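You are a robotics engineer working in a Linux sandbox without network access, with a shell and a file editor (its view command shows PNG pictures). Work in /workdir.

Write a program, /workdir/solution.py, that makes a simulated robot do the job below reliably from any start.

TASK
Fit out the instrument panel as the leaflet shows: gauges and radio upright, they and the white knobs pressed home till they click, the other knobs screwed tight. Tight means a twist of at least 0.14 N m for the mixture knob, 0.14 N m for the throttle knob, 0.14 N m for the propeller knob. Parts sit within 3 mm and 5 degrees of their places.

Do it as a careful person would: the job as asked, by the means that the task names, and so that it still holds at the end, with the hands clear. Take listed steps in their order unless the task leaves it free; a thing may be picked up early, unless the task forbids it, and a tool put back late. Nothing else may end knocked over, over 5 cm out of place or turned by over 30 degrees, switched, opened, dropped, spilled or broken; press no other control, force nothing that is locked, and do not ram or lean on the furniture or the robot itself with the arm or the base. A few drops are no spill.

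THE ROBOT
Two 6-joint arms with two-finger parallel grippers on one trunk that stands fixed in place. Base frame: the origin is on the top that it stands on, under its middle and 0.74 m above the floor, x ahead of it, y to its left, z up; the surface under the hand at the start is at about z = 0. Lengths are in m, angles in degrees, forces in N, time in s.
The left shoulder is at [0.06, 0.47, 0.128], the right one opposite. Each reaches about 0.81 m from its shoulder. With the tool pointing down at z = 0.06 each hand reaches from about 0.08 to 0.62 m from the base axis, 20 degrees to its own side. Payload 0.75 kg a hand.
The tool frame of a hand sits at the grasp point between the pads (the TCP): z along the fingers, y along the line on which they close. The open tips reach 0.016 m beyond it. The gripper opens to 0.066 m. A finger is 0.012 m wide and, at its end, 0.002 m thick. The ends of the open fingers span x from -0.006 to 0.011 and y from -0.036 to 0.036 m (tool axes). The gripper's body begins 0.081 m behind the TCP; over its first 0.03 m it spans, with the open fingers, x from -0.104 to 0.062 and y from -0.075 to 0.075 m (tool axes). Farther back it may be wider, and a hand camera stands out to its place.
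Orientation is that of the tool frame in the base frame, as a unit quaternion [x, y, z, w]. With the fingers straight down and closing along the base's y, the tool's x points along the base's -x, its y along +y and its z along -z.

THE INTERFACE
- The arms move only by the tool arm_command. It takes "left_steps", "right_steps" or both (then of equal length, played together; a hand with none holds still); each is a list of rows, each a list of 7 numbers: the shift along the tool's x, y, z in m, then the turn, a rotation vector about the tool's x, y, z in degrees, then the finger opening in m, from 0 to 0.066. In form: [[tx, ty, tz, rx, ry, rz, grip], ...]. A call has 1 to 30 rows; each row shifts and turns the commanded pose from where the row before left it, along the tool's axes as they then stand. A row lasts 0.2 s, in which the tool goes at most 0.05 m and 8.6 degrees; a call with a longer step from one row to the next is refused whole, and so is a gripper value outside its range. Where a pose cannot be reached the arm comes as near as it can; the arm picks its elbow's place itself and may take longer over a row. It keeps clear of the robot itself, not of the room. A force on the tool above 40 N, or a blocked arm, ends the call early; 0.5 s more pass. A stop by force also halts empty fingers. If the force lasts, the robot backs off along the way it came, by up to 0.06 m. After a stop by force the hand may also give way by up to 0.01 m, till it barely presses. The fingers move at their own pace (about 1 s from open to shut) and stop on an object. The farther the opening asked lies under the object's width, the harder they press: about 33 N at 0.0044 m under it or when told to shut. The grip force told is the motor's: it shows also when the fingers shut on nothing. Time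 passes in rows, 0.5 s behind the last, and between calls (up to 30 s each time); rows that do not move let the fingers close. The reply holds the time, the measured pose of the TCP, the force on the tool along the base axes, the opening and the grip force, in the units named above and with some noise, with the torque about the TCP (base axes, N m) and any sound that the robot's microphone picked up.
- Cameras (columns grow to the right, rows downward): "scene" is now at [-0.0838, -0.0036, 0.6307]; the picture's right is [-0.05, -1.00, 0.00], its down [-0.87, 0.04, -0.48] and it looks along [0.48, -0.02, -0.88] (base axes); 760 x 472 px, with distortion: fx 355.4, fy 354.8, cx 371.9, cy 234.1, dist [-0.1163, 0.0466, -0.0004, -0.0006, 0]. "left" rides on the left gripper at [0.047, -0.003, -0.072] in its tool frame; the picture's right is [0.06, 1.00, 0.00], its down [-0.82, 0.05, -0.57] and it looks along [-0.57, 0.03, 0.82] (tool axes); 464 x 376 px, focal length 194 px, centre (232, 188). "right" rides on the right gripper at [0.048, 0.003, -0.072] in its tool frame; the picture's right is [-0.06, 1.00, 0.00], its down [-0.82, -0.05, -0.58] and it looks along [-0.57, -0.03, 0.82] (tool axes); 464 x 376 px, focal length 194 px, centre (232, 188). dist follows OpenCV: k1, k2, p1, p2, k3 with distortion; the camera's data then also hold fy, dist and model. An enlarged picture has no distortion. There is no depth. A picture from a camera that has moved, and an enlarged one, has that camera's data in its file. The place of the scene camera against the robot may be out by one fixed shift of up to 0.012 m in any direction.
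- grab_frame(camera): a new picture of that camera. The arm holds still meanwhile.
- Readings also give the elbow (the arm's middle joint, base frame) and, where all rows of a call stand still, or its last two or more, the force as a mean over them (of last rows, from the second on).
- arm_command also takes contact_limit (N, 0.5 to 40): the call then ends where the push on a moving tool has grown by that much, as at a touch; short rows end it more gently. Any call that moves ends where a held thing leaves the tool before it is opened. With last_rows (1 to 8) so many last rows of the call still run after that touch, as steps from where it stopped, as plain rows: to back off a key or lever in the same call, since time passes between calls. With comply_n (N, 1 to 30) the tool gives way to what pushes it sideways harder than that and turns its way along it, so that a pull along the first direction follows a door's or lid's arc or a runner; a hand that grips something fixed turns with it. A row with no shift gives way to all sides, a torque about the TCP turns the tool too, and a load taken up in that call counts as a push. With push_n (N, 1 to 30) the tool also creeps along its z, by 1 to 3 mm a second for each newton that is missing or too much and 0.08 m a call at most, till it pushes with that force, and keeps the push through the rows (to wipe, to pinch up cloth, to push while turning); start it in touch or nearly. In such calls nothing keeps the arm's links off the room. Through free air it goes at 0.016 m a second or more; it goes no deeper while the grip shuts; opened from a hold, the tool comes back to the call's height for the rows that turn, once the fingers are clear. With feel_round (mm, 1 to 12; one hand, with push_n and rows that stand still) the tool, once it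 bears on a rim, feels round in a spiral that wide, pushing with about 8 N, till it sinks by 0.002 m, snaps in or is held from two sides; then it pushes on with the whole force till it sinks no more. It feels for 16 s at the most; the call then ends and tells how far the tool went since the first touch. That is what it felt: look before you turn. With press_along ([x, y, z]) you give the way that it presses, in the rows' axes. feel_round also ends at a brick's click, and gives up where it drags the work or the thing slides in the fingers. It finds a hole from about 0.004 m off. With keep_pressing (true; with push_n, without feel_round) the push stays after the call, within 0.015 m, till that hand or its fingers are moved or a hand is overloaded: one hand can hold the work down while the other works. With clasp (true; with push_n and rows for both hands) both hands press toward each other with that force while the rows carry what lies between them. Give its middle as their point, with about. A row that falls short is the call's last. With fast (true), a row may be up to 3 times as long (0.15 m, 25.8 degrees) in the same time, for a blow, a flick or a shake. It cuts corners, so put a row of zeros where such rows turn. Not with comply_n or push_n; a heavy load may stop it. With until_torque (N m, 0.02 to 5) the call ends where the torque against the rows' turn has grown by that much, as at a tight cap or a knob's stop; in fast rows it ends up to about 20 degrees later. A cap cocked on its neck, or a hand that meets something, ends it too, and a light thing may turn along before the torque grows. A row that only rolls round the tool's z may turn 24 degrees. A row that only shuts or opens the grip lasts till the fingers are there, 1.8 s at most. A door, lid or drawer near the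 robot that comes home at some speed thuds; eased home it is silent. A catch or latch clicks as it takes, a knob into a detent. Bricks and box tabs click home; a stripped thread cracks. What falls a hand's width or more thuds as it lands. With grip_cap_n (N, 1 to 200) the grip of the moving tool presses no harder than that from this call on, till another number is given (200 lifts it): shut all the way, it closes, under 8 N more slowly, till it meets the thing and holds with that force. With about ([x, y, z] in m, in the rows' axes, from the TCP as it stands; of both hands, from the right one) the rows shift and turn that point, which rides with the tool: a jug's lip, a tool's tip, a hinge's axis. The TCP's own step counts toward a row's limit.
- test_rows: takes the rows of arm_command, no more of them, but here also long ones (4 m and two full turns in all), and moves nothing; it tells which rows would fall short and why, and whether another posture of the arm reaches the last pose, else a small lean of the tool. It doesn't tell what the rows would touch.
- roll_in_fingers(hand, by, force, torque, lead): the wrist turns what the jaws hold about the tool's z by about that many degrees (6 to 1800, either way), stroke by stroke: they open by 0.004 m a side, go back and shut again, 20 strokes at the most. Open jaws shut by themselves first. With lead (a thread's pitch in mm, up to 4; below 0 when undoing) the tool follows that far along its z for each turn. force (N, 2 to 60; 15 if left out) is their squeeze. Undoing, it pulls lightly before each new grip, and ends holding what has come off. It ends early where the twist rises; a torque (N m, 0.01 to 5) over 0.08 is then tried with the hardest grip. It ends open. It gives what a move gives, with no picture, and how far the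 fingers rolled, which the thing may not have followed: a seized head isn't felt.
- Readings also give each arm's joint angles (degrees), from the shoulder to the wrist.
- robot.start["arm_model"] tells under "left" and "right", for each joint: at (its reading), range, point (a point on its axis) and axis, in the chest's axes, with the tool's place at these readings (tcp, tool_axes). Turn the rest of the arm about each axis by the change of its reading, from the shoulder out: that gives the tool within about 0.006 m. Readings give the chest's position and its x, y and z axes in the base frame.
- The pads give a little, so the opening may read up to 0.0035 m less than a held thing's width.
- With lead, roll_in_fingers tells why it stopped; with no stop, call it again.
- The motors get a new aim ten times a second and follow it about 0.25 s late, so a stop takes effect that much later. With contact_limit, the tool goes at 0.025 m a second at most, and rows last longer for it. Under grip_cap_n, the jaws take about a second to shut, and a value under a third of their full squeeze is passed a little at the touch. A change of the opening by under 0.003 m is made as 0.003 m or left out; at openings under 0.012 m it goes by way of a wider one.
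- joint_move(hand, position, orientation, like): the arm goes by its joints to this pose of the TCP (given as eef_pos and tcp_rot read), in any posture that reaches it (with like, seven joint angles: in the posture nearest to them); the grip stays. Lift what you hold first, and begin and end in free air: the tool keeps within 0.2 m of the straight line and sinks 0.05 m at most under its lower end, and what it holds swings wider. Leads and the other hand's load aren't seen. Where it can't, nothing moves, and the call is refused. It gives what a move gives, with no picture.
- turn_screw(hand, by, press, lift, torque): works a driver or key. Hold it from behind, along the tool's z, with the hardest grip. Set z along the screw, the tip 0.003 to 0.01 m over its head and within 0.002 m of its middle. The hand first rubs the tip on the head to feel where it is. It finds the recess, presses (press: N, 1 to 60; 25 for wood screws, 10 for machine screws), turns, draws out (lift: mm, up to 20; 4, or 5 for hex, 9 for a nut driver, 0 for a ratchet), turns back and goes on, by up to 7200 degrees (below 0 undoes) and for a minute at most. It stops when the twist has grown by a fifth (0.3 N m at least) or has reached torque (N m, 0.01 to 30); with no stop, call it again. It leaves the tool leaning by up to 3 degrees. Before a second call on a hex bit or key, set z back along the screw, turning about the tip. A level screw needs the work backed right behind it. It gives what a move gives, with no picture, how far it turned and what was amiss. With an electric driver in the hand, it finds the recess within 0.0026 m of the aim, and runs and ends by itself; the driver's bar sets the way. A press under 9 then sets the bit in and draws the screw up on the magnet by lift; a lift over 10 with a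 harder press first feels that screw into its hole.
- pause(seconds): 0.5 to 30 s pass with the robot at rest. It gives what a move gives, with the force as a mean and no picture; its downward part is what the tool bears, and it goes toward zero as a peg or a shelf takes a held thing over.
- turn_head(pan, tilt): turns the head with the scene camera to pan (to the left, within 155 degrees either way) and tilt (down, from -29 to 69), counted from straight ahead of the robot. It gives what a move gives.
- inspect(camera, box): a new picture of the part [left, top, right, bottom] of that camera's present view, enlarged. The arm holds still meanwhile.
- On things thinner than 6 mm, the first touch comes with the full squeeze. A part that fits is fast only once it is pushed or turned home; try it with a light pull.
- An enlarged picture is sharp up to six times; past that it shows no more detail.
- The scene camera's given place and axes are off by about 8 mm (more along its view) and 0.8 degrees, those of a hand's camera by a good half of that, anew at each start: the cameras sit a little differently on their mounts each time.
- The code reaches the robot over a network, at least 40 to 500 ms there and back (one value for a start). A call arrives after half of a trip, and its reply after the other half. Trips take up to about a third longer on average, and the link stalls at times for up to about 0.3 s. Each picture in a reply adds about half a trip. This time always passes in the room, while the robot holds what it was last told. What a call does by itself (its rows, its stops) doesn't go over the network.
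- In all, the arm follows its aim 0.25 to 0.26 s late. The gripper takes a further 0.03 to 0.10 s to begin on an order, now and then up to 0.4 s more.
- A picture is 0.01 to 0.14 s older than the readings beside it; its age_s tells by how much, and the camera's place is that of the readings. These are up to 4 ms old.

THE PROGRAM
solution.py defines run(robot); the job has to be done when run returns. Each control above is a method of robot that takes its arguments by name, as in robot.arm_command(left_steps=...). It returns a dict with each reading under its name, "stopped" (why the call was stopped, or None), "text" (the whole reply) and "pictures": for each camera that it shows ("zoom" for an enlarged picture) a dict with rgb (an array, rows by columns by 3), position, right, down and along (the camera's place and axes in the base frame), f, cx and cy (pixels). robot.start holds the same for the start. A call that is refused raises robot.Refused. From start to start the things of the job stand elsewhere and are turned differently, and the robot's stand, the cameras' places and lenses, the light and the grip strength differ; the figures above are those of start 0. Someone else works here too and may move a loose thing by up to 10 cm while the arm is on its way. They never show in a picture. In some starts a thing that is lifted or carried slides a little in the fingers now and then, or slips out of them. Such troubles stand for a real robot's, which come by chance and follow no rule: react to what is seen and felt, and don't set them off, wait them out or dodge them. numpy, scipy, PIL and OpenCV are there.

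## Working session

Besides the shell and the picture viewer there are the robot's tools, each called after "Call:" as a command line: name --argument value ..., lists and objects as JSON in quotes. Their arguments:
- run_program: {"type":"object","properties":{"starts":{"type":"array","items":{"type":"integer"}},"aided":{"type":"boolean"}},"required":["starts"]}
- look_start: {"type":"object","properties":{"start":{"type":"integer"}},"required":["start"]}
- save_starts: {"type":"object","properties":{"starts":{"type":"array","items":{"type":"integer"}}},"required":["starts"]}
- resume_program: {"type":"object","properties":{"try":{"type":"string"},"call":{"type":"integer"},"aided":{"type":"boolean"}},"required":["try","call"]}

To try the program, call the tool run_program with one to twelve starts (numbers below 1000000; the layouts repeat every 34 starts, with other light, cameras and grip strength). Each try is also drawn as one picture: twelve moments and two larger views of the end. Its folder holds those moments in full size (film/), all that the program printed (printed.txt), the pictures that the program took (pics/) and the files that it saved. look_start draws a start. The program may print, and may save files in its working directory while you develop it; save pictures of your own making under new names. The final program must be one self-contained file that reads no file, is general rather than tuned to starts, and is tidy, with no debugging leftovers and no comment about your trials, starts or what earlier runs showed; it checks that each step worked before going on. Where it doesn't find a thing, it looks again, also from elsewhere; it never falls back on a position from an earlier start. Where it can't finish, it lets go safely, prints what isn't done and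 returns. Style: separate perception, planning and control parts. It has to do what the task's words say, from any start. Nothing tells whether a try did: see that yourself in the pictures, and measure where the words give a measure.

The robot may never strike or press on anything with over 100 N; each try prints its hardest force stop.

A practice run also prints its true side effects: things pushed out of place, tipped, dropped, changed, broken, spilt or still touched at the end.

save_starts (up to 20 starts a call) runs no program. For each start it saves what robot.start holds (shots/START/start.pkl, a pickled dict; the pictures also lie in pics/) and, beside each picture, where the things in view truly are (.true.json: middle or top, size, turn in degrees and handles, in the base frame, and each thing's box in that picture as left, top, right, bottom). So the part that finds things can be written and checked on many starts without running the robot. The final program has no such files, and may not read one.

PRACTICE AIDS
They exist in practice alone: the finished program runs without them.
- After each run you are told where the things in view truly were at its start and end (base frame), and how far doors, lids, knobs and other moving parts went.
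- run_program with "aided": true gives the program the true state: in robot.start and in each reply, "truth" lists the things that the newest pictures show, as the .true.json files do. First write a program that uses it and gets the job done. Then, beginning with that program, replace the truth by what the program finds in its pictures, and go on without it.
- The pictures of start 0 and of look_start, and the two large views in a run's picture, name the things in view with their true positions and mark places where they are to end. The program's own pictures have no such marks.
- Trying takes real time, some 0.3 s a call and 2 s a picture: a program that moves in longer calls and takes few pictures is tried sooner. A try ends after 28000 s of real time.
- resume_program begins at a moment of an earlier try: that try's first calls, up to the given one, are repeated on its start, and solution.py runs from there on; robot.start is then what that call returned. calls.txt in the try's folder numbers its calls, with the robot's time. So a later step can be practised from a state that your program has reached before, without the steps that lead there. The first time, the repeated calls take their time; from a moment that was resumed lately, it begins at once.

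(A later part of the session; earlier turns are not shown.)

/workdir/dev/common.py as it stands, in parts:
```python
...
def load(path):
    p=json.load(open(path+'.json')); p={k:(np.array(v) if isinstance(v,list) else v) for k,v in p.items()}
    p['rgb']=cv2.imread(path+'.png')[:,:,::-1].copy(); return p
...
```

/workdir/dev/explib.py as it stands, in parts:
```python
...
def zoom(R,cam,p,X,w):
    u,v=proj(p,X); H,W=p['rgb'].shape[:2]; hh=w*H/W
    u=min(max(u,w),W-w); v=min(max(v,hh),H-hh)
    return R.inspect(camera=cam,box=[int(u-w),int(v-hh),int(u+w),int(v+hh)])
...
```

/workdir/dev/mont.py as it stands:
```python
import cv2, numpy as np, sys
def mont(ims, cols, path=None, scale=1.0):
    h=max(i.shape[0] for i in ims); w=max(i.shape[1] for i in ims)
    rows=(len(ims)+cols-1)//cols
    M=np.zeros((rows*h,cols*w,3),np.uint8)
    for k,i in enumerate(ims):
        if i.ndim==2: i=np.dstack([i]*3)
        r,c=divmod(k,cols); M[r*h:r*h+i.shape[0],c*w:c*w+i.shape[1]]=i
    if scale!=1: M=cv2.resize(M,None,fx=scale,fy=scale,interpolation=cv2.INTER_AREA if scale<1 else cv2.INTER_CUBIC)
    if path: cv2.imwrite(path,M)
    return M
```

```bash
cd /workdir; head -112 runs/008_start1/printed.txt | cut -c1-150 | grep -v "^right\|^left_\(elbow\|gr\)"; python3 -c "
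import pickle
L=pickle.load(open('runs/008_start1/log.pkl','rb'))
for i,(n,k,d) in enumerate(L):
    if d['stopped']: print(i,n,d['stopped'])
"; cd dev;  python3 -c "
from common import *
fs=sorted(glob.glob('../runs/008_start1/pics/*zoom.png'))
mont([cv2.imread(f) for f in fs],2,'../tmp/a.png',1)"
```

```text
time: 1.8
left_eef_pos: [0.3509, 0.1519, 0.1495]
left_tcp_rot: [-0.001, 1.0, 0.001, -0.003]
left_wrist_force: [2.9, -2.2, 7.9]
left_wrist_torque: [0.28, 0.34, -0.05]
jm [47.47 15.32 84.73  0.18 80.27 47.55] [ 0.34 -0.08  0.01 -0.18 -0.25  0.26] [2.9, -2.2, 7.9] 1.8
jm [47.7  15.59 84.73 -0.06 80.25 47.6 ] [-0.09 -0.1  -0.37  0.06 -0.11  0.01] [-5.1, 5.3, 1.9] 2.8
jm [47.67 15.74 85.98  0.02 78.61 47.55] [ 0.14 -0.13  0.17 -0.02 -0.36  0.25] [3.5, -2.2, 7.9] 3.8
jm [47.78 15.75 84.34 -0.02 81.29 47.67] [ 0.02 -0.82 -1.08  0.02  0.52  0.14] [-8.4, 10.5, -6.7] 4.9
to [47.76 15.66 84.96 -0.05 80.11 47.65] [ 0.05 -0.42 -0.22  0.05 -0.09  0.15] [1.9, -2.4, 4.7] 6.4
s+1 [47.81 15.64 85.23 -0.12 79.95 47.72] [ 0.06 -0.25 -0.37  0.2   0.19  0.17] [6.0, -5.4, 6.8] 7.3
s+1 [47.78 15.76 85.19  0.21 80.01 47.63] [ 0.15 -0.22 -0.21 -0.05  0.25  0.34] [2.4, -2.8, 5.5] 8.3
s+1 [47.78 15.71 85.31  0.21 79.94 47.63] [ 0.21 -0.02 -0.21  0.03  0.44  0.42] [1.4, 0.2, 4.8] 9.4
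s+1 [47.77 15.83 85.52  0.48 80.01 47.68] [ 0.28  0.01 -0.3  -0.16  0.49  0.45] [1.6, -0.7, 5.8] 10.4
s+1 [47.89 16.26 85.65  0.45 80.5  47.81] [ 0.22 -0.27 -0.31 -0.05  0.12  0.4 ] [-5.1, 6.6, -1.0] 11.4
s+1 [47.91 16.27 85.68  0.45 80.47 47.82] [ 0.26 -0.13 -0.22  0.03  0.27  0.46] [3.7, -1.7, 5.7] 12.4
s+1 [48.06 16.32 85.79  0.47 80.47 47.97] [ 0.17 -0.03 -0.21  0.09  0.39  0.4 ] [2.6, -1.5, 5.9] 13.4
s+1 [48.07 16.65 85.79  0.68 80.77 48.29] [ 0.21 -0.21 -0.09 -0.04  0.2   0.16] [-1.1, 3.1, 1.7] 14.4
s+1 [48.16 16.59 85.9   0.68 80.71 48.37] [ 0.19 -0.   -0.08  0.04  0.39  0.15] [2.4, -1.0, 4.6] 15.4
s+1 [48.25 16.86 86.    0.8  80.91 48.45] [ 0.15 -0.12 -0.06 -0.    0.31  0.16] [-0.4, -0.5, 3.4] 16.4
s+1 [48.22 16.98 86.19  0.92 81.17 48.39] [ 0.24 -0.09 -0.13 -0.04  0.17  0.29] [-1.0, 1.4, 2.7] 17.3
s+1 [48.3  17.07 86.32  0.86 81.19 48.48] [ 0.23 -0.03 -0.14  0.1   0.27  0.29] [3.5, -2.8, 5.6] 18.4
s+1 [48.32 17.25 86.32  1.04 81.32 48.58] [ 0.27 -0.06 -0.02 -0.    0.26  0.27] [-0.2, 0.7, 4.0] 19.4
s+1 [48.38 17.48 86.43  1.08 81.63 48.51] [ 0.27 -0.14 -0.01  0.04  0.07  0.41] [-1.9, 3.2, 1.6] 20.3
s+1 [48.54 17.51 86.64  1.12 81.71 48.66] [ 0.17 -0.02 -0.1   0.08  0.11  0.34] [3.8, -2.8, 6.2] 21.3
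s+1 [48.55 17.8  86.66  1.34 81.88 48.98] [ 0.22 -0.16 -0.   -0.06  0.06  0.11] [-2.3, 2.2, 1.5] 22.4
s-1 [48.54 17.83 86.7   1.35 81.96 48.96] [ 0.17 -0.34 -0.16 -0.15 -0.14  0.04] [-2.5, 2.1, 1.7] 23.6
s-1 [48.54 17.84 86.72  1.35 81.95 48.96] [ 0.11 -0.5  -0.3  -0.23 -0.25 -0.04] [-6.0, 6.8, -0.6] 24.5
s-1 [48.54 17.89 86.63  1.08 81.75 49.01] [ 0.05 -0.7  -0.33 -0.04 -0.17 -0.16] [1.1, -2.2, 2.4] 25.6
s-1 [48.57 17.88 86.64  0.99 81.67 48.94] [-0.04 -0.84 -0.46 -0.03 -0.21 -0.18] [-4.5, 3.1, -2.0] 26.6
s-1 [48.56 17.84 86.71  0.74 81.57 48.99] [-0.09 -0.95 -0.65  0.14 -0.23 -0.3 ] [-5.3, 5.4, -3.0] 27.6
s-1 [48.56 17.86 86.5   0.65 81.52 49.12] [-0.16 -1.12 -0.56  0.15 -0.3  -0.52] [-8.2, 8.0, -6.3] 28.6
s-1 [48.43 17.94 86.29  0.77 81.65 48.39] [-0.08 -1.35 -0.47 -0.05 -0.55  0.14] [-7.5, 7.0, -5.4] 29.5
s-1 [48.43 17.93 86.22  0.51 81.5  48.45] [-0.15 -1.49 -0.52  0.13 -0.52 -0.  ] [-6.3, 6.6, -6.3] 30.6
s-1 [48.43 17.84 86.24  0.48 81.09 48.34] [-0.2  -1.55 -0.66  0.08 -0.24  0.03] [-2.6, 0.3, -3.7] 31.5
s-1 [48.36 17.82 86.17  0.47 81.01 48.39] [-0.2  -1.68 -0.71  0.01 -0.28 -0.1 ] [-2.8, 1.9, -4.5] 32.5
s-1 [48.21 17.75 86.08  0.43 80.85 48.24] [-0.1  -1.76 -0.74 -0.03 -0.23 -0.03] [-5.0, 3.5, -7.0] 33.5
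s-1 [48.11 17.8  85.89  0.25 80.68 48.18] [-0.07 -1.96 -0.67  0.07 -0.18 -0.05] [3.6, -4.9, -2.3] 34.5
s-1 [48.09 17.72 85.86  0.23 80.62 48.15] [-0.1  -2.03 -0.76  0.01 -0.24 -0.11] [-3.1, 2.6, -8.4] 35.5
s-1 [48.06 17.74 85.62  0.06 80.7  48.16] [-0.13 -2.2  -0.64  0.1  -0.44 -0.19] [-3.1, 0.6, -6.9] 36.4
s-1 [47.99 17.73 85.56  0.11 80.36 48.08] [-0.13 -2.34 -0.7  -0.03 -0.22 -0.2 ] [2.8, -4.5, -4.3] 37.5
s-1 [47.9  17.55 85.65  0.08 79.96 48.  ] [-0.1  -2.31 -0.91 -0.08  0.06 -0.2 ] [4.5, -5.8, -3.7] 38.5
s-1 [47.83 17.56 85.36  0.15 79.99 47.91] [-0.08 -2.47 -0.74 -0.23 -0.09 -0.19] [-0.3, -0.8, -8.0] 39.5
s-1 [47.87 17.11 85.36 -0.13 79.73 48.12] [-0.18 -2.17 -0.86 -0.03  0.05 -0.47] [3.6, -4.1, -4.7] 40.4
s-1 [47.87 17.08 85.08 -0.15 79.72 48.13] [-0.25 -2.29 -0.7  -0.09 -0.06 -0.57] [-2.7, 1.7, -8.5] 41.4
s-1 [47.81 17.07 84.89 -0.33 79.76 47.65] [-0.24 -2.43 -0.63  0.01 -0.22 -0.16] [-2.3, 0.7, -8.4] 42.4
s-1 [47.66 16.78 84.81 -0.36 79.64 47.5 ] [-0.15 -2.29 -0.67 -0.04 -0.22 -0.09] [1.1, -3.5, -5.6] 43.4
s-1 [47.52 16.76 84.7  -0.37 79.61 47.36] [-0.07 -2.42 -0.68 -0.11 -0.31 -0.03] [-1.0, -0.3, -8.1] 44.4
s-1 [47.4  16.38 84.63 -0.4  79.24 47.24] [-0.01 -2.19 -0.73 -0.16 -0.06  0.  ] [3.8, -4.2, -5.0] 45.4
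s-1 [47.44 16.36 84.47 -0.49 79.19 47.31] [-0.12 -2.32 -0.69 -0.15 -0.13 -0.14] [-1.2, -0.2, -10.0] 46.4
s-1 [47.4  16.4  84.04 -0.67 79.42 47.29] [-0.14 -2.51 -0.38 -0.05 -0.48 -0.21] [-1.4, 0.4, -9.6] 47.4
s-1 [47.35 16.04 83.96 -0.78 79.14 47.26] [-0.15 -2.3  -0.42 -0.02 -0.32 -0.26] [5.8, -8.3, -2.6] 48.3
s-1 [47.27 15.97 83.9  -0.86 79.19 47.08] [-0.12 -2.38 -0.48 -0.02 -0.5  -0.15] [3.1, -3.2, -5.6] 49.3
s-1 [47.27 15.7  83.91 -0.88 78.96 47.19] [-0.18 -2.26 -0.61 -0.08 -0.38 -0.35] [2.2, -3.8, -5.9] 50.3
pause [47.25 15.68 83.7  -0.97 79.11 47.19] [-0.16 -2.24 -0.4   0.01 -0.53 -0.34] [3.0, -5.0, -4.9] 53.1
pause [47.22 15.49 83.72 -0.98 78.96 47.16] [-0.14 -2.05 -0.42  0.02 -0.38 -0.32] [3.5, -5.4, -3.5] 55.9
pause [47.18 15.49 83.58 -0.9  79.01 47.11] [-0.1  -2.05 -0.28 -0.06 -0.43 -0.26] [3.7, -4.8, -3.4] 58.7
above [ 12.3   -8.72 138.02  -0.03  50.59  12.43] [-0.55  0.48  0.41  0.03 -0.78 -0.69] [2.4, -1.7, 7.5] 62.9
stopped in row 2 (left hand): the force on the tool changed by as much as was asked; the commanded pose now lies on the row's line, as far along as th
up [ 12.39  -7.93 138.61  -0.08  50.62  12.67] [-0.11 -1.36 -0.63  0.02  0.46 -0.24] [0.4, 1.8, -13.0] 66.3
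down [ 12.36  -6.38 139.08  -0.05  46.61  12.62] [-0.08  0.2   0.61 -0.02 -0.34 -0.18] [1.9, 0.5, 8.1] 67.3
time: 69.3
left_eef_pos: [0.3031, 0.416, 0.0163]
left_tcp_rot: [-0.002, 1.0, -0.002, 0.009]
left_wrist_force: [-4.0, -0.6, -0.5]
left_mean force: [1.01, 0.19, 13.97]
left_wrist_torque: [-0.13, -0.32, 0.06]
left_joint angles: [12.5, -4.3, 0.0, 140.2, 0.0, 43.1, 12.7]
up [ 12.47  -9.51 137.53  -0.05  52.34  12.73] [ 0.04 -1.03 -0.66  0.04  0.27  0.01] [-0.8, -1.1, -11.3] 70.5
down [ 12.52  -8.26 138.2   -0.14  48.56  12.84] [-0.02  0.63  0.52  0.13 -0.7  -0.11] [2.4, -1.8, 7.4] 71.5
big+1 [ 60.99   5.05 106.45   2.82  73.2   62.02] [ 0.3  -2.27  0.38  0.18  0.19  0.27] [9.5, -14.3, -1.3] 76.0
   +1s [ 61.04   4.87 106.61   2.93  73.28  62.15] [ 0.25 -2.09  0.22  0.07  0.12  0.15] [7.9, -13.7, -1.1] 77.8
big-1 [ 57.58   8.92 101.51  -2.85  67.99  56.78] [-0.28 -0.14 -0.69 -0.15 -0.6  -0.48] [-8.4, 12.6, -1.6] 79.2
   +1s [ 57.47   8.99 101.33  -2.89  67.93  56.68] [-0.18 -0.21 -0.51 -0.11 -0.53 -0.39] [-7.8, 12.1, -0.7] 81.0
big+1 [ 61.1    4.94 106.5    2.74  72.95  62.26] [ 0.2  -2.16  0.33  0.26  0.44  0.03] [8.2, -13.6, -0.4] 82.4
   +1s [ 61.14   4.83 106.59   2.84  73.27  62.39] [ 0.16 -2.05  0.23  0.16  0.13 -0.09] [8.8, -12.1, -1.5] 84.2
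big-1 [ 57.69   9.2  101.28  -2.89  68.2   56.89] [-0.39 -0.42 -0.46 -0.11 -0.8  -0.6 ] [-8.6, 12.8, -0.7] 85.6
   +1s [ 57.58   9.32 101.11  -2.92  68.09  56.68] [-0.28 -0.54 -0.28 -0.08 -0.69 -0.39] [-8.6, 11.0, -1.2] 87.3
big+1 [69.97 31.28 67.37  2.71 86.45 70.94] [ 0.02 -2.52 -0.02  0.29  0.44  0.05] [8.5, -23.0, 0.3] 90.3
   +1s [69.95 31.22 67.42  2.89 86.63 71.03] [ 0.03 -2.46 -0.07  0.11  0.26 -0.04] [6.3, -19.0, -0.9] 92.0
big-1 [66.27 35.15 61.72 -2.96 81.56 65.29] [-0.29 -0.38 -0.37 -0.04 -0.67 -0.31] [-8.0, 15.5, -0.9] 93.7
   +1s [66.2  35.25 61.59 -2.87 81.37 65.21] [-0.21 -0.49 -0.24 -0.13 -0.48 -0.22] [-5.5, 10.2, 0.1] 95.5
big+1 [69.8  31.65 66.81  2.63 86.49 70.9 ] [ 0.18 -2.88  0.54  0.37  0.39  0.08] [9.0, -23.4, 0.4] 96.8
   +1s [69.86 31.5  67.02  2.81 86.61 70.94] [ 0.13 -2.73  0.33  0.19  0.27  0.04] [7.8, -20.2, -1.0] 98.6
big-1 [66.21 34.91 62.37 -2.65 81.29 65.32] [-0.22 -0.15 -1.02 -0.35 -0.4  -0.33] [-9.6, 21.6, -2.6] 100.0
   +1s [66.1  35.   62.28 -2.7  81.13 65.22] [-0.12 -0.23 -0.94 -0.3  -0.24 -0.24] [-9.7, 18.6, -1.0] 101.8
big+1 [ 38.41 -21.15 133.96   2.64  70.8   39.3 ] [-0.04 -1.11  0.02  0.36  0.49  0.07] [11.8, -8.0, -0.8] 105.3
   +1s [ 38.63 -21.3  134.19   2.56  70.78  39.55] [-0.27 -0.96 -0.21  0.44  0.5  -0.18] [10.8, -7.1, -1.1] 107.1
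big-1 [ 34.82 -16.41 129.05  -3.05  65.51  34.08] [-0.45  0.14 -1.07  0.05 -0.23 -0.72] [-10.8, 5.3, -2.5] 108.5
   +1s [ 34.55 -16.37 128.9   -3.    65.46  33.68] [-0.18  0.11 -0.92 -0.   -0.18 -0.32] [-10.4, 5.4, -2.1] 110.3
big+1 [ 38.37 -20.9  133.73   2.69  71.03  39.24] [-0.01 -1.37  0.25  0.31  0.25  0.12] [12.1, -8.0, -0.2] 111.7
   +1s [ 38.53 -21.06 133.92   2.85  71.18  39.23] [-0.16 -1.2   0.06  0.15  0.1   0.13] [11.4, -7.5, -1.2] 113.5
big-1 [ 34.6  -16.31 128.81  -2.68  65.7   33.49] [-0.24  0.05 -0.83 -0.32 -0.42 -0.12] [-11.1, 6.3, -2.5] 114.8
   +1s [ 34.31 -16.12 128.64  -2.64  65.51  33.18] [ 0.05 -0.14 -0.66 -0.36 -0.23  0.18] [-10.3, 4.7, -2.9] 116.6
55 arm_command stopped in row 2 (left hand): the force on the tool changed by as much as was asked; the commanded pose now lies on the row's line, as far along as the tool got
58 arm_command stopped in row 6 (left hand): the force on the tool passed its limit at 49 N (the readings are from after the stop); the commanded pose is now the measured one
```

View /workdir/tmp/a.png

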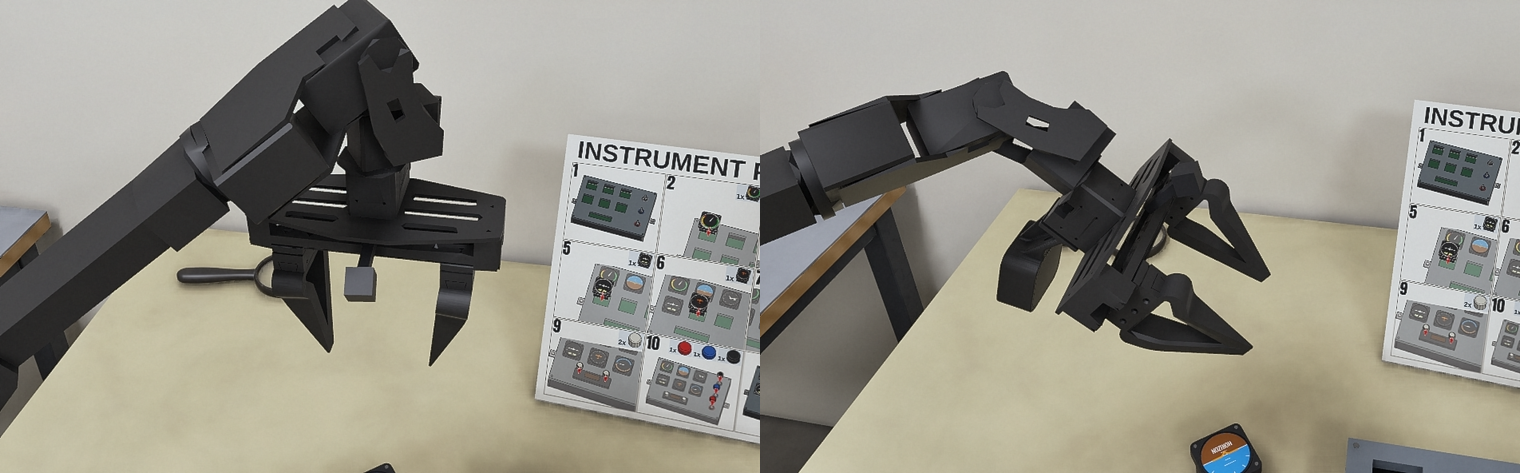

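```bash
cd /workdir; ls; ls dev src runs; cat src/10_geometry.py src/50_kinematics.py
```

```text
dev
pics
runs
shots
solution.py
src
start0
tmp
dev:
calscene.py
camerr.py
camerr_005_start0.pkl
camerr_006_start1.pkl
common.py
dialposes.pkl
dials.py
exp2.py
exp3.py
exp4.py
exp5.py
explib.py
fit1.py
fit2.py
fit3.py
kin0.py
mont.py
pan1.py
pan2.py
panel_ortho.png
scene_005_start0.pkl
scene_006_start1.pkl
trk.py

runs:
002_start1
004_start0
005_start0
006_start1
007_start0
007_start1
007_start2
007_start3
007_start4
007_start5
008_start1

src:
10_geometry.py
50_kinematics.py
# ======================================================================================
# Geometry: poses are 4 x 4 matrices, lengths metres, angles degrees unless said otherwise
# ======================================================================================

X, Y, Z = np.eye(3)


def pose(xyz=(0, 0, 0), rotvec=(0, 0, 0)):
    """Pose from a position and a rotation vector in radians."""
    result = np.eye(4)
    result[:3, :3] = cv2.Rodrigues(np.array(rotvec, float))[0]
    result[:3, 3] = xyz
    return result


def shift(x=0.0, y=0.0, z=0.0):
    return pose((x, y, z))


def turn(axis, degrees):
    return pose(rotvec=np.multiply(axis, math.radians(degrees)))


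def inverse(frame):
    result = np.eye(4)
    result[:3, :3] = frame[:3, :3].T
    result[:3, 3] = -frame[:3, :3].T @ frame[:3, 3]
    return result


def placed(frame, points):
    """Points of a frame, expressed in the frame's parent."""
    return np.asarray(points, float) @ frame[:3, :3].T + frame[:3, 3]


def six(frame):
    """Position and rotation vector (radians) of a pose as one vector."""
    return np.r_[frame[:3, 3], Rotation.from_matrix(frame[:3, :3]).as_rotvec()]


def unit(vector):
    return np.asarray(vector, float) / max(np.linalg.norm(vector), 1e-12)


def wrapped(degrees):
    return (degrees + 180.0) % 360.0 - 180.0


def yaw_of(frame):
    return math.degrees(math.atan2(frame[1, 0], frame[0, 0]))


def angle_between(a, b):
    return math.degrees(math.acos(np.clip(unit(a) @ unit(b), -1, 1)))


def lean_of(frame):
    """Angle between a frame's z axis and the vertical."""
    return angle_between(frame[:3, 2], Z)


def upright(xyz, yaw=0.0):
    return pose(xyz, (0, 0, math.radians(yaw)))


def swung(frame, z_axis):
    """The frame turned the shortest way about its origin until its z lies along z_axis."""
    result = turn(unit(np.cross(frame[:3, 2], z_axis)), angle_between(frame[:3, 2], z_axis)) @ frame
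    result[:3, 3] = frame[:3, 3]
    return result


def gap(a, b):
    """Distance and angle between two poses."""
    difference = six(inverse(a) @ b)
    return np.linalg.norm(difference[:3]), math.degrees(np.linalg.norm(difference[3:]))


FINGERS_DOWN = turn(Y, 180)
class Kinematics:
    """The nominal six-joint arm: joint angles (degrees) to the pose as read, and back."""

    JOINTS = [0, 1, 3, 4, 5, 6]

    def __init__(self, start, hand):
        model = start["arm_model"][hand]
        points = np.array(model["point"])
        upper = points[3] - points[1]
        self.sense = np.sign(model["axis"][0][2])
        self.shoulder = points[1] + start["chest position"]
        self.upper = np.linalg.norm(upper)
        self.fore = np.linalg.norm(points[5] - points[3])
        self.tool = np.linalg.norm(model["tcp"] - points[5])
        forward = np.cross(model["axis"][1], Z)
        self.crank = math.degrees(math.atan2(upper @ forward, upper[2])) - model["at"][1]
        self.limits = np.array(model["range"])[self.JOINTS]

    def chain(self, q):
        """Places of the elbow and the wrist, and the pose of the tool."""
        waist = turn(Z, self.sense * q[0])
        elbow = self.shoulder + self.upper * (waist @ turn(Y, q[1] + self.crank))[:3, 2]
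        forearm = waist @ turn(Y, q[1] + q[2])
        wrist = elbow + self.fore * forearm[:3, 2]
        tool = forearm @ turn(Z, self.sense * q[3]) @ turn(Y, q[4]) @ turn(Z, self.sense * q[5])
        tool[:3, 3] = wrist + self.tool * tool[:3, 2]
        return elbow, wrist, tool

    def forward(self, q):
        return self.chain(q)[2]

    def solve(self, tool):
        """Elbow-up joint angles for a pose; a pose too far away gives the stretched arm."""
        reach = tool[:3, 3] - self.tool * tool[:3, 2] - self.shoulder
        length, a, b = np.linalg.norm(reach), self.upper, self.fore
        waist = math.degrees(math.atan2(reach[1], reach[0]))
        at_shoulder, at_elbow = np.degrees(np.arccos(np.clip(
            [(a * a + length ** 2 - b * b) / (2 * a * length), (a * a + b * b - length ** 2) / (2 * a * b)], -1, 1)))
        shoulder = angle_between(reach, Z) - at_shoulder - self.crank
        elbow = 180 - at_elbow + self.crank
        m = inverse(turn(Z, waist) @ turn(Y, shoulder + elbow)) @ tool
        roll, pitch, twist = np.degrees([math.atan2(m[1, 2], m[0, 2]), math.acos(np.clip(m[2, 2], -1, 1)),
                                         math.atan2(m[2, 1], -m[2, 0])])
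        return np.array([self.sense * waist, shoulder, elbow, self.sense * roll, pitch, self.sense * twist])
```

```bash
cd /workdir; cat dev/explib.py dev/common.py dev/trk.py dev/mont.py; cat solution.py | tail -80
```

```text
import numpy as np, cv2, time, pickle, math
from scipy.spatial.transform import Rotation as Ro
np.set_printoptions(precision=4,suppress=True,linewidth=160)
class Log:
    def __init__(s,robot):
        s.r=robot; s.last=dict(robot.start); s.items=[('start',{},s.strip(robot.start))]; s.Refused=robot.Refused; s.start=robot.start
    def strip(s,r):
        d=dict(r); d['pictures']={c:{k:v for k,v in p.items() if k!='rgb'} for c,p in r.get('pictures',{}).items()}
        return d
    def __getattr__(s,name):
        f=getattr(s.r,name)
        def g(**kw):
            t=time.time()
            r=f(**kw); d=s.strip(r); d['real']=time.time()-t
            s.items.append((name,kw,d))
            s.last.update({k:v for k,v in r.items()})
            return r
        return g
    def save(s): pickle.dump(s.items,open('log.pkl','wb'))
def pose(R,h):
    T=np.eye(4); T[:3,:3]=Ro.from_quat(R.last[h+'_tcp_rot']).as_matrix(); T[:3,3]=R.last[h+'_eef_pos']; return T
def down(p,yaw=0,tilt=0):
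    T=np.eye(4); T[:3,:3]=Ro.from_euler('z',yaw,degrees=True).as_matrix()@np.diag([-1.,1,-1])@Ro.from_euler('y',tilt,degrees=True).as_matrix(); T[:3,3]=p; return T
def rows(A,B,grip,step=0.03,ang=7,n=None):
    rv=Ro.from_matrix(A[:3,:3].T@B[:3,:3]).as_rotvec(); d=B[:3,3]-A[:3,3]
    n=n or max(1,int(np.ceil(max(np.linalg.norm(d)/step,np.degrees(np.linalg.norm(rv))/ang))))
    out=[]; Rm=A[:3,:3].copy()
    for i in range(n):
        out.append([*map(float,Rm.T@d/n),*map(float,np.degrees(rv)/n),float(grip)]); Rm=Rm@Ro.from_rotvec(rv/n).as_matrix()
    return out
def go(R,h,B,grip=0.066,hold=0,step=0.03,**kw):
    rr=rows(pose(R,h),B,grip,step=step)+[[0,0,0,0,0,0,grip]]*hold
    while rr:
        r=R.arm_command(**{h+'_steps':rr[:30]},**kw); rr=rr[30:]
        if r['stopped']: print('STOP',r['stopped']); break
    return r
def err(R,h,B):
    A=pose(R,h); return np.r_[(A[:3,3]-B[:3,3])*1000,np.degrees(Ro.from_matrix(A[:3,:3]@B[:3,:3].T).as_rotvec())].round(2)
def proj(p,X):
    d=np.asarray(X)-p['position']; z=d@p['along']; x=d@p['right']/z; y=d@p['down']/z
    if 'dist' in p:
        k1,k2,p1,p2,_=p['dist']; r2=x*x+y*y; f=1+k1*r2+k2*r2*r2; x,y=x*f+2*p1*x*y+p2*(r2+2*x*x),y*f+p1*(r2+2*y*y)+2*p2*x*y
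    return np.array([p['cx']+p['f']*x,p['cy']+p.get('fy',p['f'])*y])
def Rz(a): return Ro.from_euler('z',a,degrees=True).as_matrix()
def Ry(a): return Ro.from_euler('y',a,degrees=True).as_matrix()
def ik(h,T):
    s=-1 if h=='left' else 1; S=np.array([0.06,-s*0.47,0.128]); w=T[:3,3]-0.2*T[:3,2]-S
    q1=math.degrees(math.atan2(w[1],w[0])); r=math.hypot(w[0],w[1]); d=np.linalg.norm(w); a=0.3059;b=0.3
    if d>a+b-0.003: return None
    off=math.degrees(math.atan2(0.0595,0.3))
    q2=math.degrees(math.atan2(r,w[2])-math.acos((a*a+d*d-b*b)/(2*a*d)))-off
    q3=180-math.degrees(math.acos((a*a+b*b-d*d)/(2*a*b)))+off
    e=Ro.from_matrix((Rz(q1)@Ry(q2+q3)).T@T[:3,:3]).as_euler('ZYZ',degrees=True)
    return np.array([s*q1,q2,q3,s*e[0],e[1],s*e[2]])
CAM=np.array([0.047,0,-0.072])
def view(target,dist,yaw,tilt):
    T=down([0,0,0],yaw,tilt); al=T[:3,:3]@np.array([-0.57,0,0.82]); T[:3,3]=np.array(target)-dist*al-T[:3,:3]@CAM; return T
def zoom(R,cam,p,X,w):
    u,v=proj(p,X); H,W=p['rgb'].shape[:2]; hh=w*H/W
    u=min(max(u,w),W-w); v=min(max(v,hh),H-hh)
    return R.inspect(camera=cam,box=[int(u-w),int(v-hh),int(u+w),int(v+hh)])
def vis(R,h,B,z=0.17,grip=0.066):
    A=pose(R,h)
    if np.linalg.norm(A[:2,3]-B[:2,3])>0.05 or Ro.from_matrix(A[:3,:3].T@B[:3,:3]).magnitude()>0.8:
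        A[2,3]=max(A[2,3],z); go(R,h,A,grip); C=B.copy(); C[2,3]=max(C[2,3],z); go(R,h,C,grip)
    go(R,h,B,grip); go(R,h,B,grip,hold=2)
import numpy as np, cv2, json, pickle, glob, sys, os
from scipy.spatial.transform import Rotation as Ro
from scipy.optimize import least_squares
from mont import mont
np.set_printoptions(precision=4,suppress=True,linewidth=180)
def load(path):
    p=json.load(open(path+'.json')); p={k:(np.array(v) if isinstance(v,list) else v) for k,v in p.items()}
    p['rgb']=cv2.imread(path+'.png')[:,:,::-1].copy(); return p
def Kof(p): return np.array([[p['f'],0,p['cx']],[0,p.get('fy',p['f']),p['cy']],[0,0,1.]])
def Tof(p):
    T=np.eye(4); T[:3,:3]=Ro.from_matrix(np.c_[p['right'],p['down'],p['along']]).as_matrix(); T[:3,3]=p['position']; return T
def rt(v):
    T=np.eye(4); T[:3,:3]=Ro.from_rotvec(v[3:6]).as_matrix(); T[:3,3]=v[:3]; return T
def tv(T): return np.r_[T[:3,3],Ro.from_matrix(T[:3,:3]).as_rotvec()]
inv=np.linalg.inv
PIXOFF=0.5
def prj(p,Tco,X):
    Y=X@Tco[:3,:3].T+Tco[:3,3]; x=Y[...,0]/Y[...,2]; y=Y[...,1]/Y[...,2]
    if 'dist' in p:
        k1,k2,p1,p2,_=p['dist']; r2=x*x+y*y; f=1+k1*r2+k2*r2*r2; x,y=x*f+2*p1*x*y+p2*(r2+2*x*x),y*f+p1*(r2+2*y*y)+2*p2*x*y
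    return np.stack([p['cx']-PIXOFF+p['f']*x,p['cy']-PIXOFF+p.get('fy',p['f'])*y],-1)
def rect(p,Tco,x0,x1,y0,y1,res,z=0):
    xs=np.arange(x0+res/2,x1,res); ys=np.arange(y1-res/2,y0,-res)
    X=np.stack(np.broadcast_arrays(xs[None],ys[:,None],z),-1); uv=prj(p,Tco,X).astype(np.float32)
    return cv2.remap(p['rgb'],uv[...,0],uv[...,1],cv2.INTER_CUBIC)
def pnp(p,X,uv,T0=None):
    if T0 is None:
        ok,r,t=cv2.solvePnP(X.astype(float),uv.astype(float)+PIXOFF,Kof(p),None,flags=cv2.SOLVEPNP_SQPNP); T0=rt(np.r_[t.ravel(),r.ravel()])
    s=least_squares(lambda v:(prj(p,T0@rt(v),X)-uv).ravel(),np.zeros(6),x_scale=[.001]*3+[.01]*3)
    return T0@rt(s.x),s.fun
from common import *
class Art:
    def __init__(s,img,res,centre=(0,0),z=0.):
        s.img=img.astype(np.float32); s.res=res; s.c=np.array(centre,float); s.z=z; s.cache={}
    def tile(s,x,y,w,h,res):
        key=(x,y,w,h,res)
        if key not in s.cache:
            nx,ny=int(round(w/res)),int(round(h/res)); H,W=s.img.shape[:2]
            b=cv2.GaussianBlur(s.img,(0,0),0.6*res/s.res)
            u=(x-s.c[0]+(np.arange(nx)-(nx-1)/2)*res)/s.res+(W-1)/2; v=(-(y-s.c[1])+(np.arange(ny)-(ny-1)/2)*res)/s.res+(H-1)/2
            U,V=np.meshgrid(u.astype(np.float32),v.astype(np.float32)); t=cv2.remap(b,U,V,cv2.INTER_LINEAR,borderMode=cv2.BORDER_REPLICATE)
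            gy,gx=np.gradient(t,axis=(0,1)); gy=-gy
            S=np.array([[(gx*gx).sum(),(gx*gy).sum()],[(gx*gy).sum(),(gy*gy).sum()]]); 
            s.cache[key]=(t,S)
        return s.cache[key]
def match(p,T,art,x,y,w,h,rad):
    X=np.array([[x,y,art.z],[x+.001,y,art.z],[x,y+.001,art.z]])
    if (T[:3,:3]@X[0]+T[:3,3])[2]<0.02: return None
    uv=prj(p,T,X); H,W=p['rgb'].shape[:2]
    if not(0<uv[0,0]<W and 0<uv[0,1]<H): return None
    A=(uv[1:]-uv[0]).T/.001; foot=1/np.sqrt(abs(np.linalg.det(A))); res=0.00025*2**(max(0,round(2*np.log2(foot/0.00025)-0.5))/2)
    if min(w,h)/res<5: return None
    t,S=art.tile(x,y,w,h,res); n=max(2,int(np.ceil(rad/res))); ny,nx=t.shape[:2]
    if t.std()<8: return None
    xs=x+(np.arange(nx+2*n)-(nx-1)/2-n)*res; ys=y-(np.arange(ny+2*n)-(ny-1)/2-n)*res
    G=prj(p,T,np.stack(np.broadcast_arrays(xs[None],ys[:,None],art.z),-1)).astype(np.float32)
    if 'fl' not in p: p['fl']=p['rgb'].astype(np.float32)
    r=cv2.remap(p['fl'],G[...,0],G[...,1],cv2.INTER_LINEAR,borderMode=cv2.BORDER_REPLICATE)
    m=cv2.matchTemplate(r,t,cv2.TM_CCOEFF_NORMED); _,sc,_,(i,j)=cv2.minMaxLoc(m[1:-1,1:-1]); i+=1;j+=1
    def sub(a,b,c):
        d=a-2*b+c; return np.clip(0.5*(a-c)/d,-1,1) if d<-1e-6 else 0
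    dx=(i+sub(*m[j,i-1:i+2])-n)*res; dy=-(j+sub(*m[j-1:j+2,i])-n)*res
    u=prj(p,T,np.array([x+dx,y+dy,art.z]))
    w_,V=np.linalg.eigh(S/np.trace(S)*2); Wm=(V*np.sqrt(np.maximum(w_,0)))@V.T@inv(A)/res
    return X[0],u,sc,Wm
def fit(p,T,tiles,rads=(0.003,0.001,0.001,0.001),thr=0.7,prior=None,verbose=False):
    T0=T.copy()
    for rad in rads:
        M=[m for m in (match(p,T,*t,rad) for t in tiles) if m and m[2]>thr]
        if len(M)<(1 if prior else 4): return None,0,0
        X=np.array([m[0] for m in M]);U=np.array([m[1] for m in M]);Wm=np.array([m[3] for m in M])
        def f(v):
            r=np.einsum('nij,nj->ni',Wm,prj(p,T@rt(v),X)-U).ravel()/0.2
            if prior: 
                d=tv(inv(T@rt(v)@inv(T0))); r=np.r_[r,d[:3]/prior[0],d[3:]/prior[1]]
            return r
        s=least_squares(f,np.zeros(6),x_scale=[.001]*3+[.01]*3,loss='soft_l1',f_scale=2); T=T@rt(s.x)
        if verbose: print(rad,len(M),np.sqrt(np.mean(s.fun**2))*.2,[round(m[2],2) for m in M])
    return T,len(M),np.sqrt(np.mean(s.fun[:2*len(M)]**2))*.2
DP=pickle.load(open('dialposes.pkl','rb'))
DIAL={n:Art(rect(load(f'../runs/006_start1/pics/{f}_zoom'),T,-.025,.025,-.025,.025,0.000125),0.000125) for n,(f,T) in DP.items()}
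def dial_tiles(n): return [(DIAL[n],x,y,.016,.016) for x in (-.0162,-.0054,.0054,.0162) for y in (-.0162,-.0054,.0054,.0162) if np.hypot(x,y)<.02]
def gpose(t):
    T=np.eye(4); T[:3,:3]=Ro.from_euler('z',t['yaw'],degrees=True).as_matrix(); T[:3,3]=[*t['centre'][:2],t['size'][2]]; return T
def coarse(p,T,n,rad=0.03):
    m=match(p,T,DIAL[n],0,0,.044,.044,rad)
    ray=np.r_[(m[1]+PIXOFF-[p['cx'],p['cy']])/p['f'],1]; T=T.copy(); T[:3,3]=ray/np.linalg.norm(ray)*np.linalg.norm(T[:3,3]); return T,m[2]
PAN=Art(cv2.imread('panel_ortho.png')[:,:,::-1],0.000125)
LAB={'airspeed':(-.118,.041,.040),'horizon':(-.042,.041,.038),'altitude':(.034,.041,.038),'turn':(-.118,-.037,.024),'heading':(-.042,-.037,.038),'climb':(.034,-.037,.028),'radio':(-.042,-.1055,.028),'throttle':(.122,.047,.042),'propeller':(.122,-.023,.046),'mixture':(.122,-.093,.038)}
LABT=[(PAN,x,y,w+.002,.014) for x,y,w in LAB.values()]
LABF=[(PAN,x+k*w/3,y,w/3+.002,.013) for x,y,w in LAB.values() for k in(-1,0,1)]
def panel_fit(p,T,v=False):
    T,m,e=fit(p,T,LABT,rads=(0.025,0.008),thr=0.6,prior=(0.01,0.05),verbose=v)
    if T is None: return None,0,0
    return fit(p,T,LABF,rads=(0.002,0.001,0.001),thr=0.7,verbose=v)
import cv2, numpy as np, sys
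def mont(ims, cols, path=None, scale=1.0):
    h=max(i.shape[0] for i in ims); w=max(i.shape[1] for i in ims)
    rows=(len(ims)+cols-1)//cols
    M=np.zeros((rows*h,cols*w,3),np.uint8)
    for k,i in enumerate(ims):
        if i.ndim==2: i=np.dstack([i]*3)
        r,c=divmod(k,cols); M[r*h:r*h+i.shape[0],c*w:c*w+i.shape[1]]=i
    if scale!=1: M=cv2.resize(M,None,fx=scale,fy=scale,interpolation=cv2.INTER_AREA if scale<1 else cv2.INTER_CUBIC)
    if path: cv2.imwrite(path,M)
    return M
    def __init__(self, start, hand):
        model = start["arm_model"][hand]
        points = np.array(model["point"])
        upper = points[3] - points[1]
        self.sense = np.sign(model["axis"][0][2])
        self.shoulder = points[1] + start["chest position"]
        self.upper = np.linalg.norm(upper)
        self.fore = np.linalg.norm(points[5] - points[3])
        self.tool = np.linalg.norm(model["tcp"] - points[5])
        forward = np.cross(model["axis"][1], Z)
        self.crank = math.degrees(math.atan2(upper @ forward, upper[2])) - model["at"][1]
        self.limits = np.array(model["range"])[self.JOINTS]

    def chain(self, q):
        """Places of the elbow and the wrist, and the pose of the tool."""
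        waist = turn(Z, self.sense * q[0])
        elbow = self.shoulder + self.upper * (waist @ turn(Y, q[1] + self.crank))[:3, 2]
        forearm = waist @ turn(Y, q[1] + q[2])
        wrist = elbow + self.fore * forearm[:3, 2]
        tool = forearm @ turn(Z, self.sense * q[3]) @ turn(Y, q[4]) @ turn(Z, self.sense * q[5])
        tool[:3, 3] = wrist + self.tool * tool[:3, 2]
        return elbow, wrist, tool

    def forward(self, q):
        return self.chain(q)[2]

    def solve(self, tool):
        """Elbow-up joint angles for a pose; a pose too far away gives the stretched arm."""
        reach = tool[:3, 3] - self.tool * tool[:3, 2] - self.shoulder
        length, a, b = np.linalg.norm(reach), self.upper, self.fore
        waist = math.degrees(math.atan2(reach[1], reach[0]))
        at_shoulder, at_elbow = np.degrees(np.arccos(np.clip(
            [(a * a + length ** 2 - b * b) / (2 * a * length), (a * a + b * b - length ** 2) / (2 * a * b)], -1, 1)))
        shoulder = angle_between(reach, Z) - at_shoulder - self.crank
        elbow = 180 - at_elbow + self.crank
        m = inverse(turn(Z, waist) @ turn(Y, shoulder + elbow)) @ tool
        roll, pitch, twist = np.degrees([math.atan2(m[1, 2], m[0, 2]), math.acos(np.clip(m[2, 2], -1, 1)),
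                                         math.atan2(m[2, 1], -m[2, 0])])
        return np.array([self.sense * waist, shoulder, elbow, self.sense * roll, pitch, self.sense * twist])
def run(robot):
    R=Log(robot)
    try: main(R)
    finally: R.save()
def rd(R,h):
    T=pose(R.last[h+'_eef_pos']); T[:3,:3]=Rotation.from_quat(R.last[h+'_tcp_rot']).as_matrix(); return T
def main(R):
    h='left'; K=Kinematics(R.start,h); st={}
    def jm(T):
        r=R.joint_move(hand=h,position=T[:3,3].tolist(),orientation=Rotation.from_matrix(T[:3,:3]).as_quat().tolist()); st['C']=T
        return r
    def lag(): return (K.solve(st['C'])-K.solve(rd(R,h))).round(2)
    def to(T,**kw):
        r=R.arm_command(left_steps=rows(st['C'],T,0.0),**kw); st['C']=T; return r
    def show(tag): print(tag,K.solve(rd(R,h)).round(2),lag(),R.last[h+'_wrist_force'],R.last['time'])
    r=jm(down([0.35,0.15,0.15])); print(r['text'][:200]); show('jm')
    jm(down([0.352,0.15,0.15])); show('jm')
    jm(down([0.35,0.15,0.14])); show('jm')
    jm(down([0.35,0.15,0.16])); show('jm')
    to(down([0.35,0.15,0.15])); show('to')
    q=K.solve(st['C']); step=np.array([.06,.15,.12,.08,.12,.08])
    for sg,n in ((1,16),(-1,28)):
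        for i in range(n):
            q=q+sg*step; to(K.forward(q)); show('s%+d'%sg)
    for i in range(3): R.pause(seconds=2); show('pause')
    # contact: press on the table
    to(down([0.3,0.42,0.12])); to(down([0.3,0.42,0.04])); show('above')
    C0=st['C']
    r=to(down([0.3,0.42,0.0]),contact_limit=5); print(r['stopped'],r[h+'_eef_pos'],r[h+'_wrist_force'])
    st['C']=rd(R,h); to(shift(z=0.03)@st['C']); show('up'); to(shift(z=-0.02)@st['C']); show('down')
    r=R.arm_command(left_steps=[[0]*7]*10,push_n=15); print(r['text'][:400])
    st['C']=rd(R,h); to(shift(z=0.04)@st['C']); show('up'); to(shift(z=-0.02)@st['C']); show('down')
    to(down([0.3,0.42,0.12]))
    for p in ([0.25,0.15,0.12],[0.25,0.0,0.12],[0.25,0.33,0.12]):
        jm(down(p)); q0=K.solve(st['C'])
        for sg in (1,-1,1,-1):
            to(K.forward(q0+sg*np.array([2,-3,3,3,3,3]))); show('big%+d'%sg); R.pause(seconds=1); show('   +1s')
    for yaw in (0,90):
        jm(down([0.3,0.1,0.33],yaw,50 if yaw==90 else 0)); 
        R.arm_command(left_steps=[[0,0,0,0,0,0,0.066]])
        R.turn_head(pan=10,tilt=30); p=R.grab_frame(camera='scene')['pictures']['scene']; zoom(R,'scene',p,(rd(R,h)@shift(z=-.08))[:3,3],170)
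```

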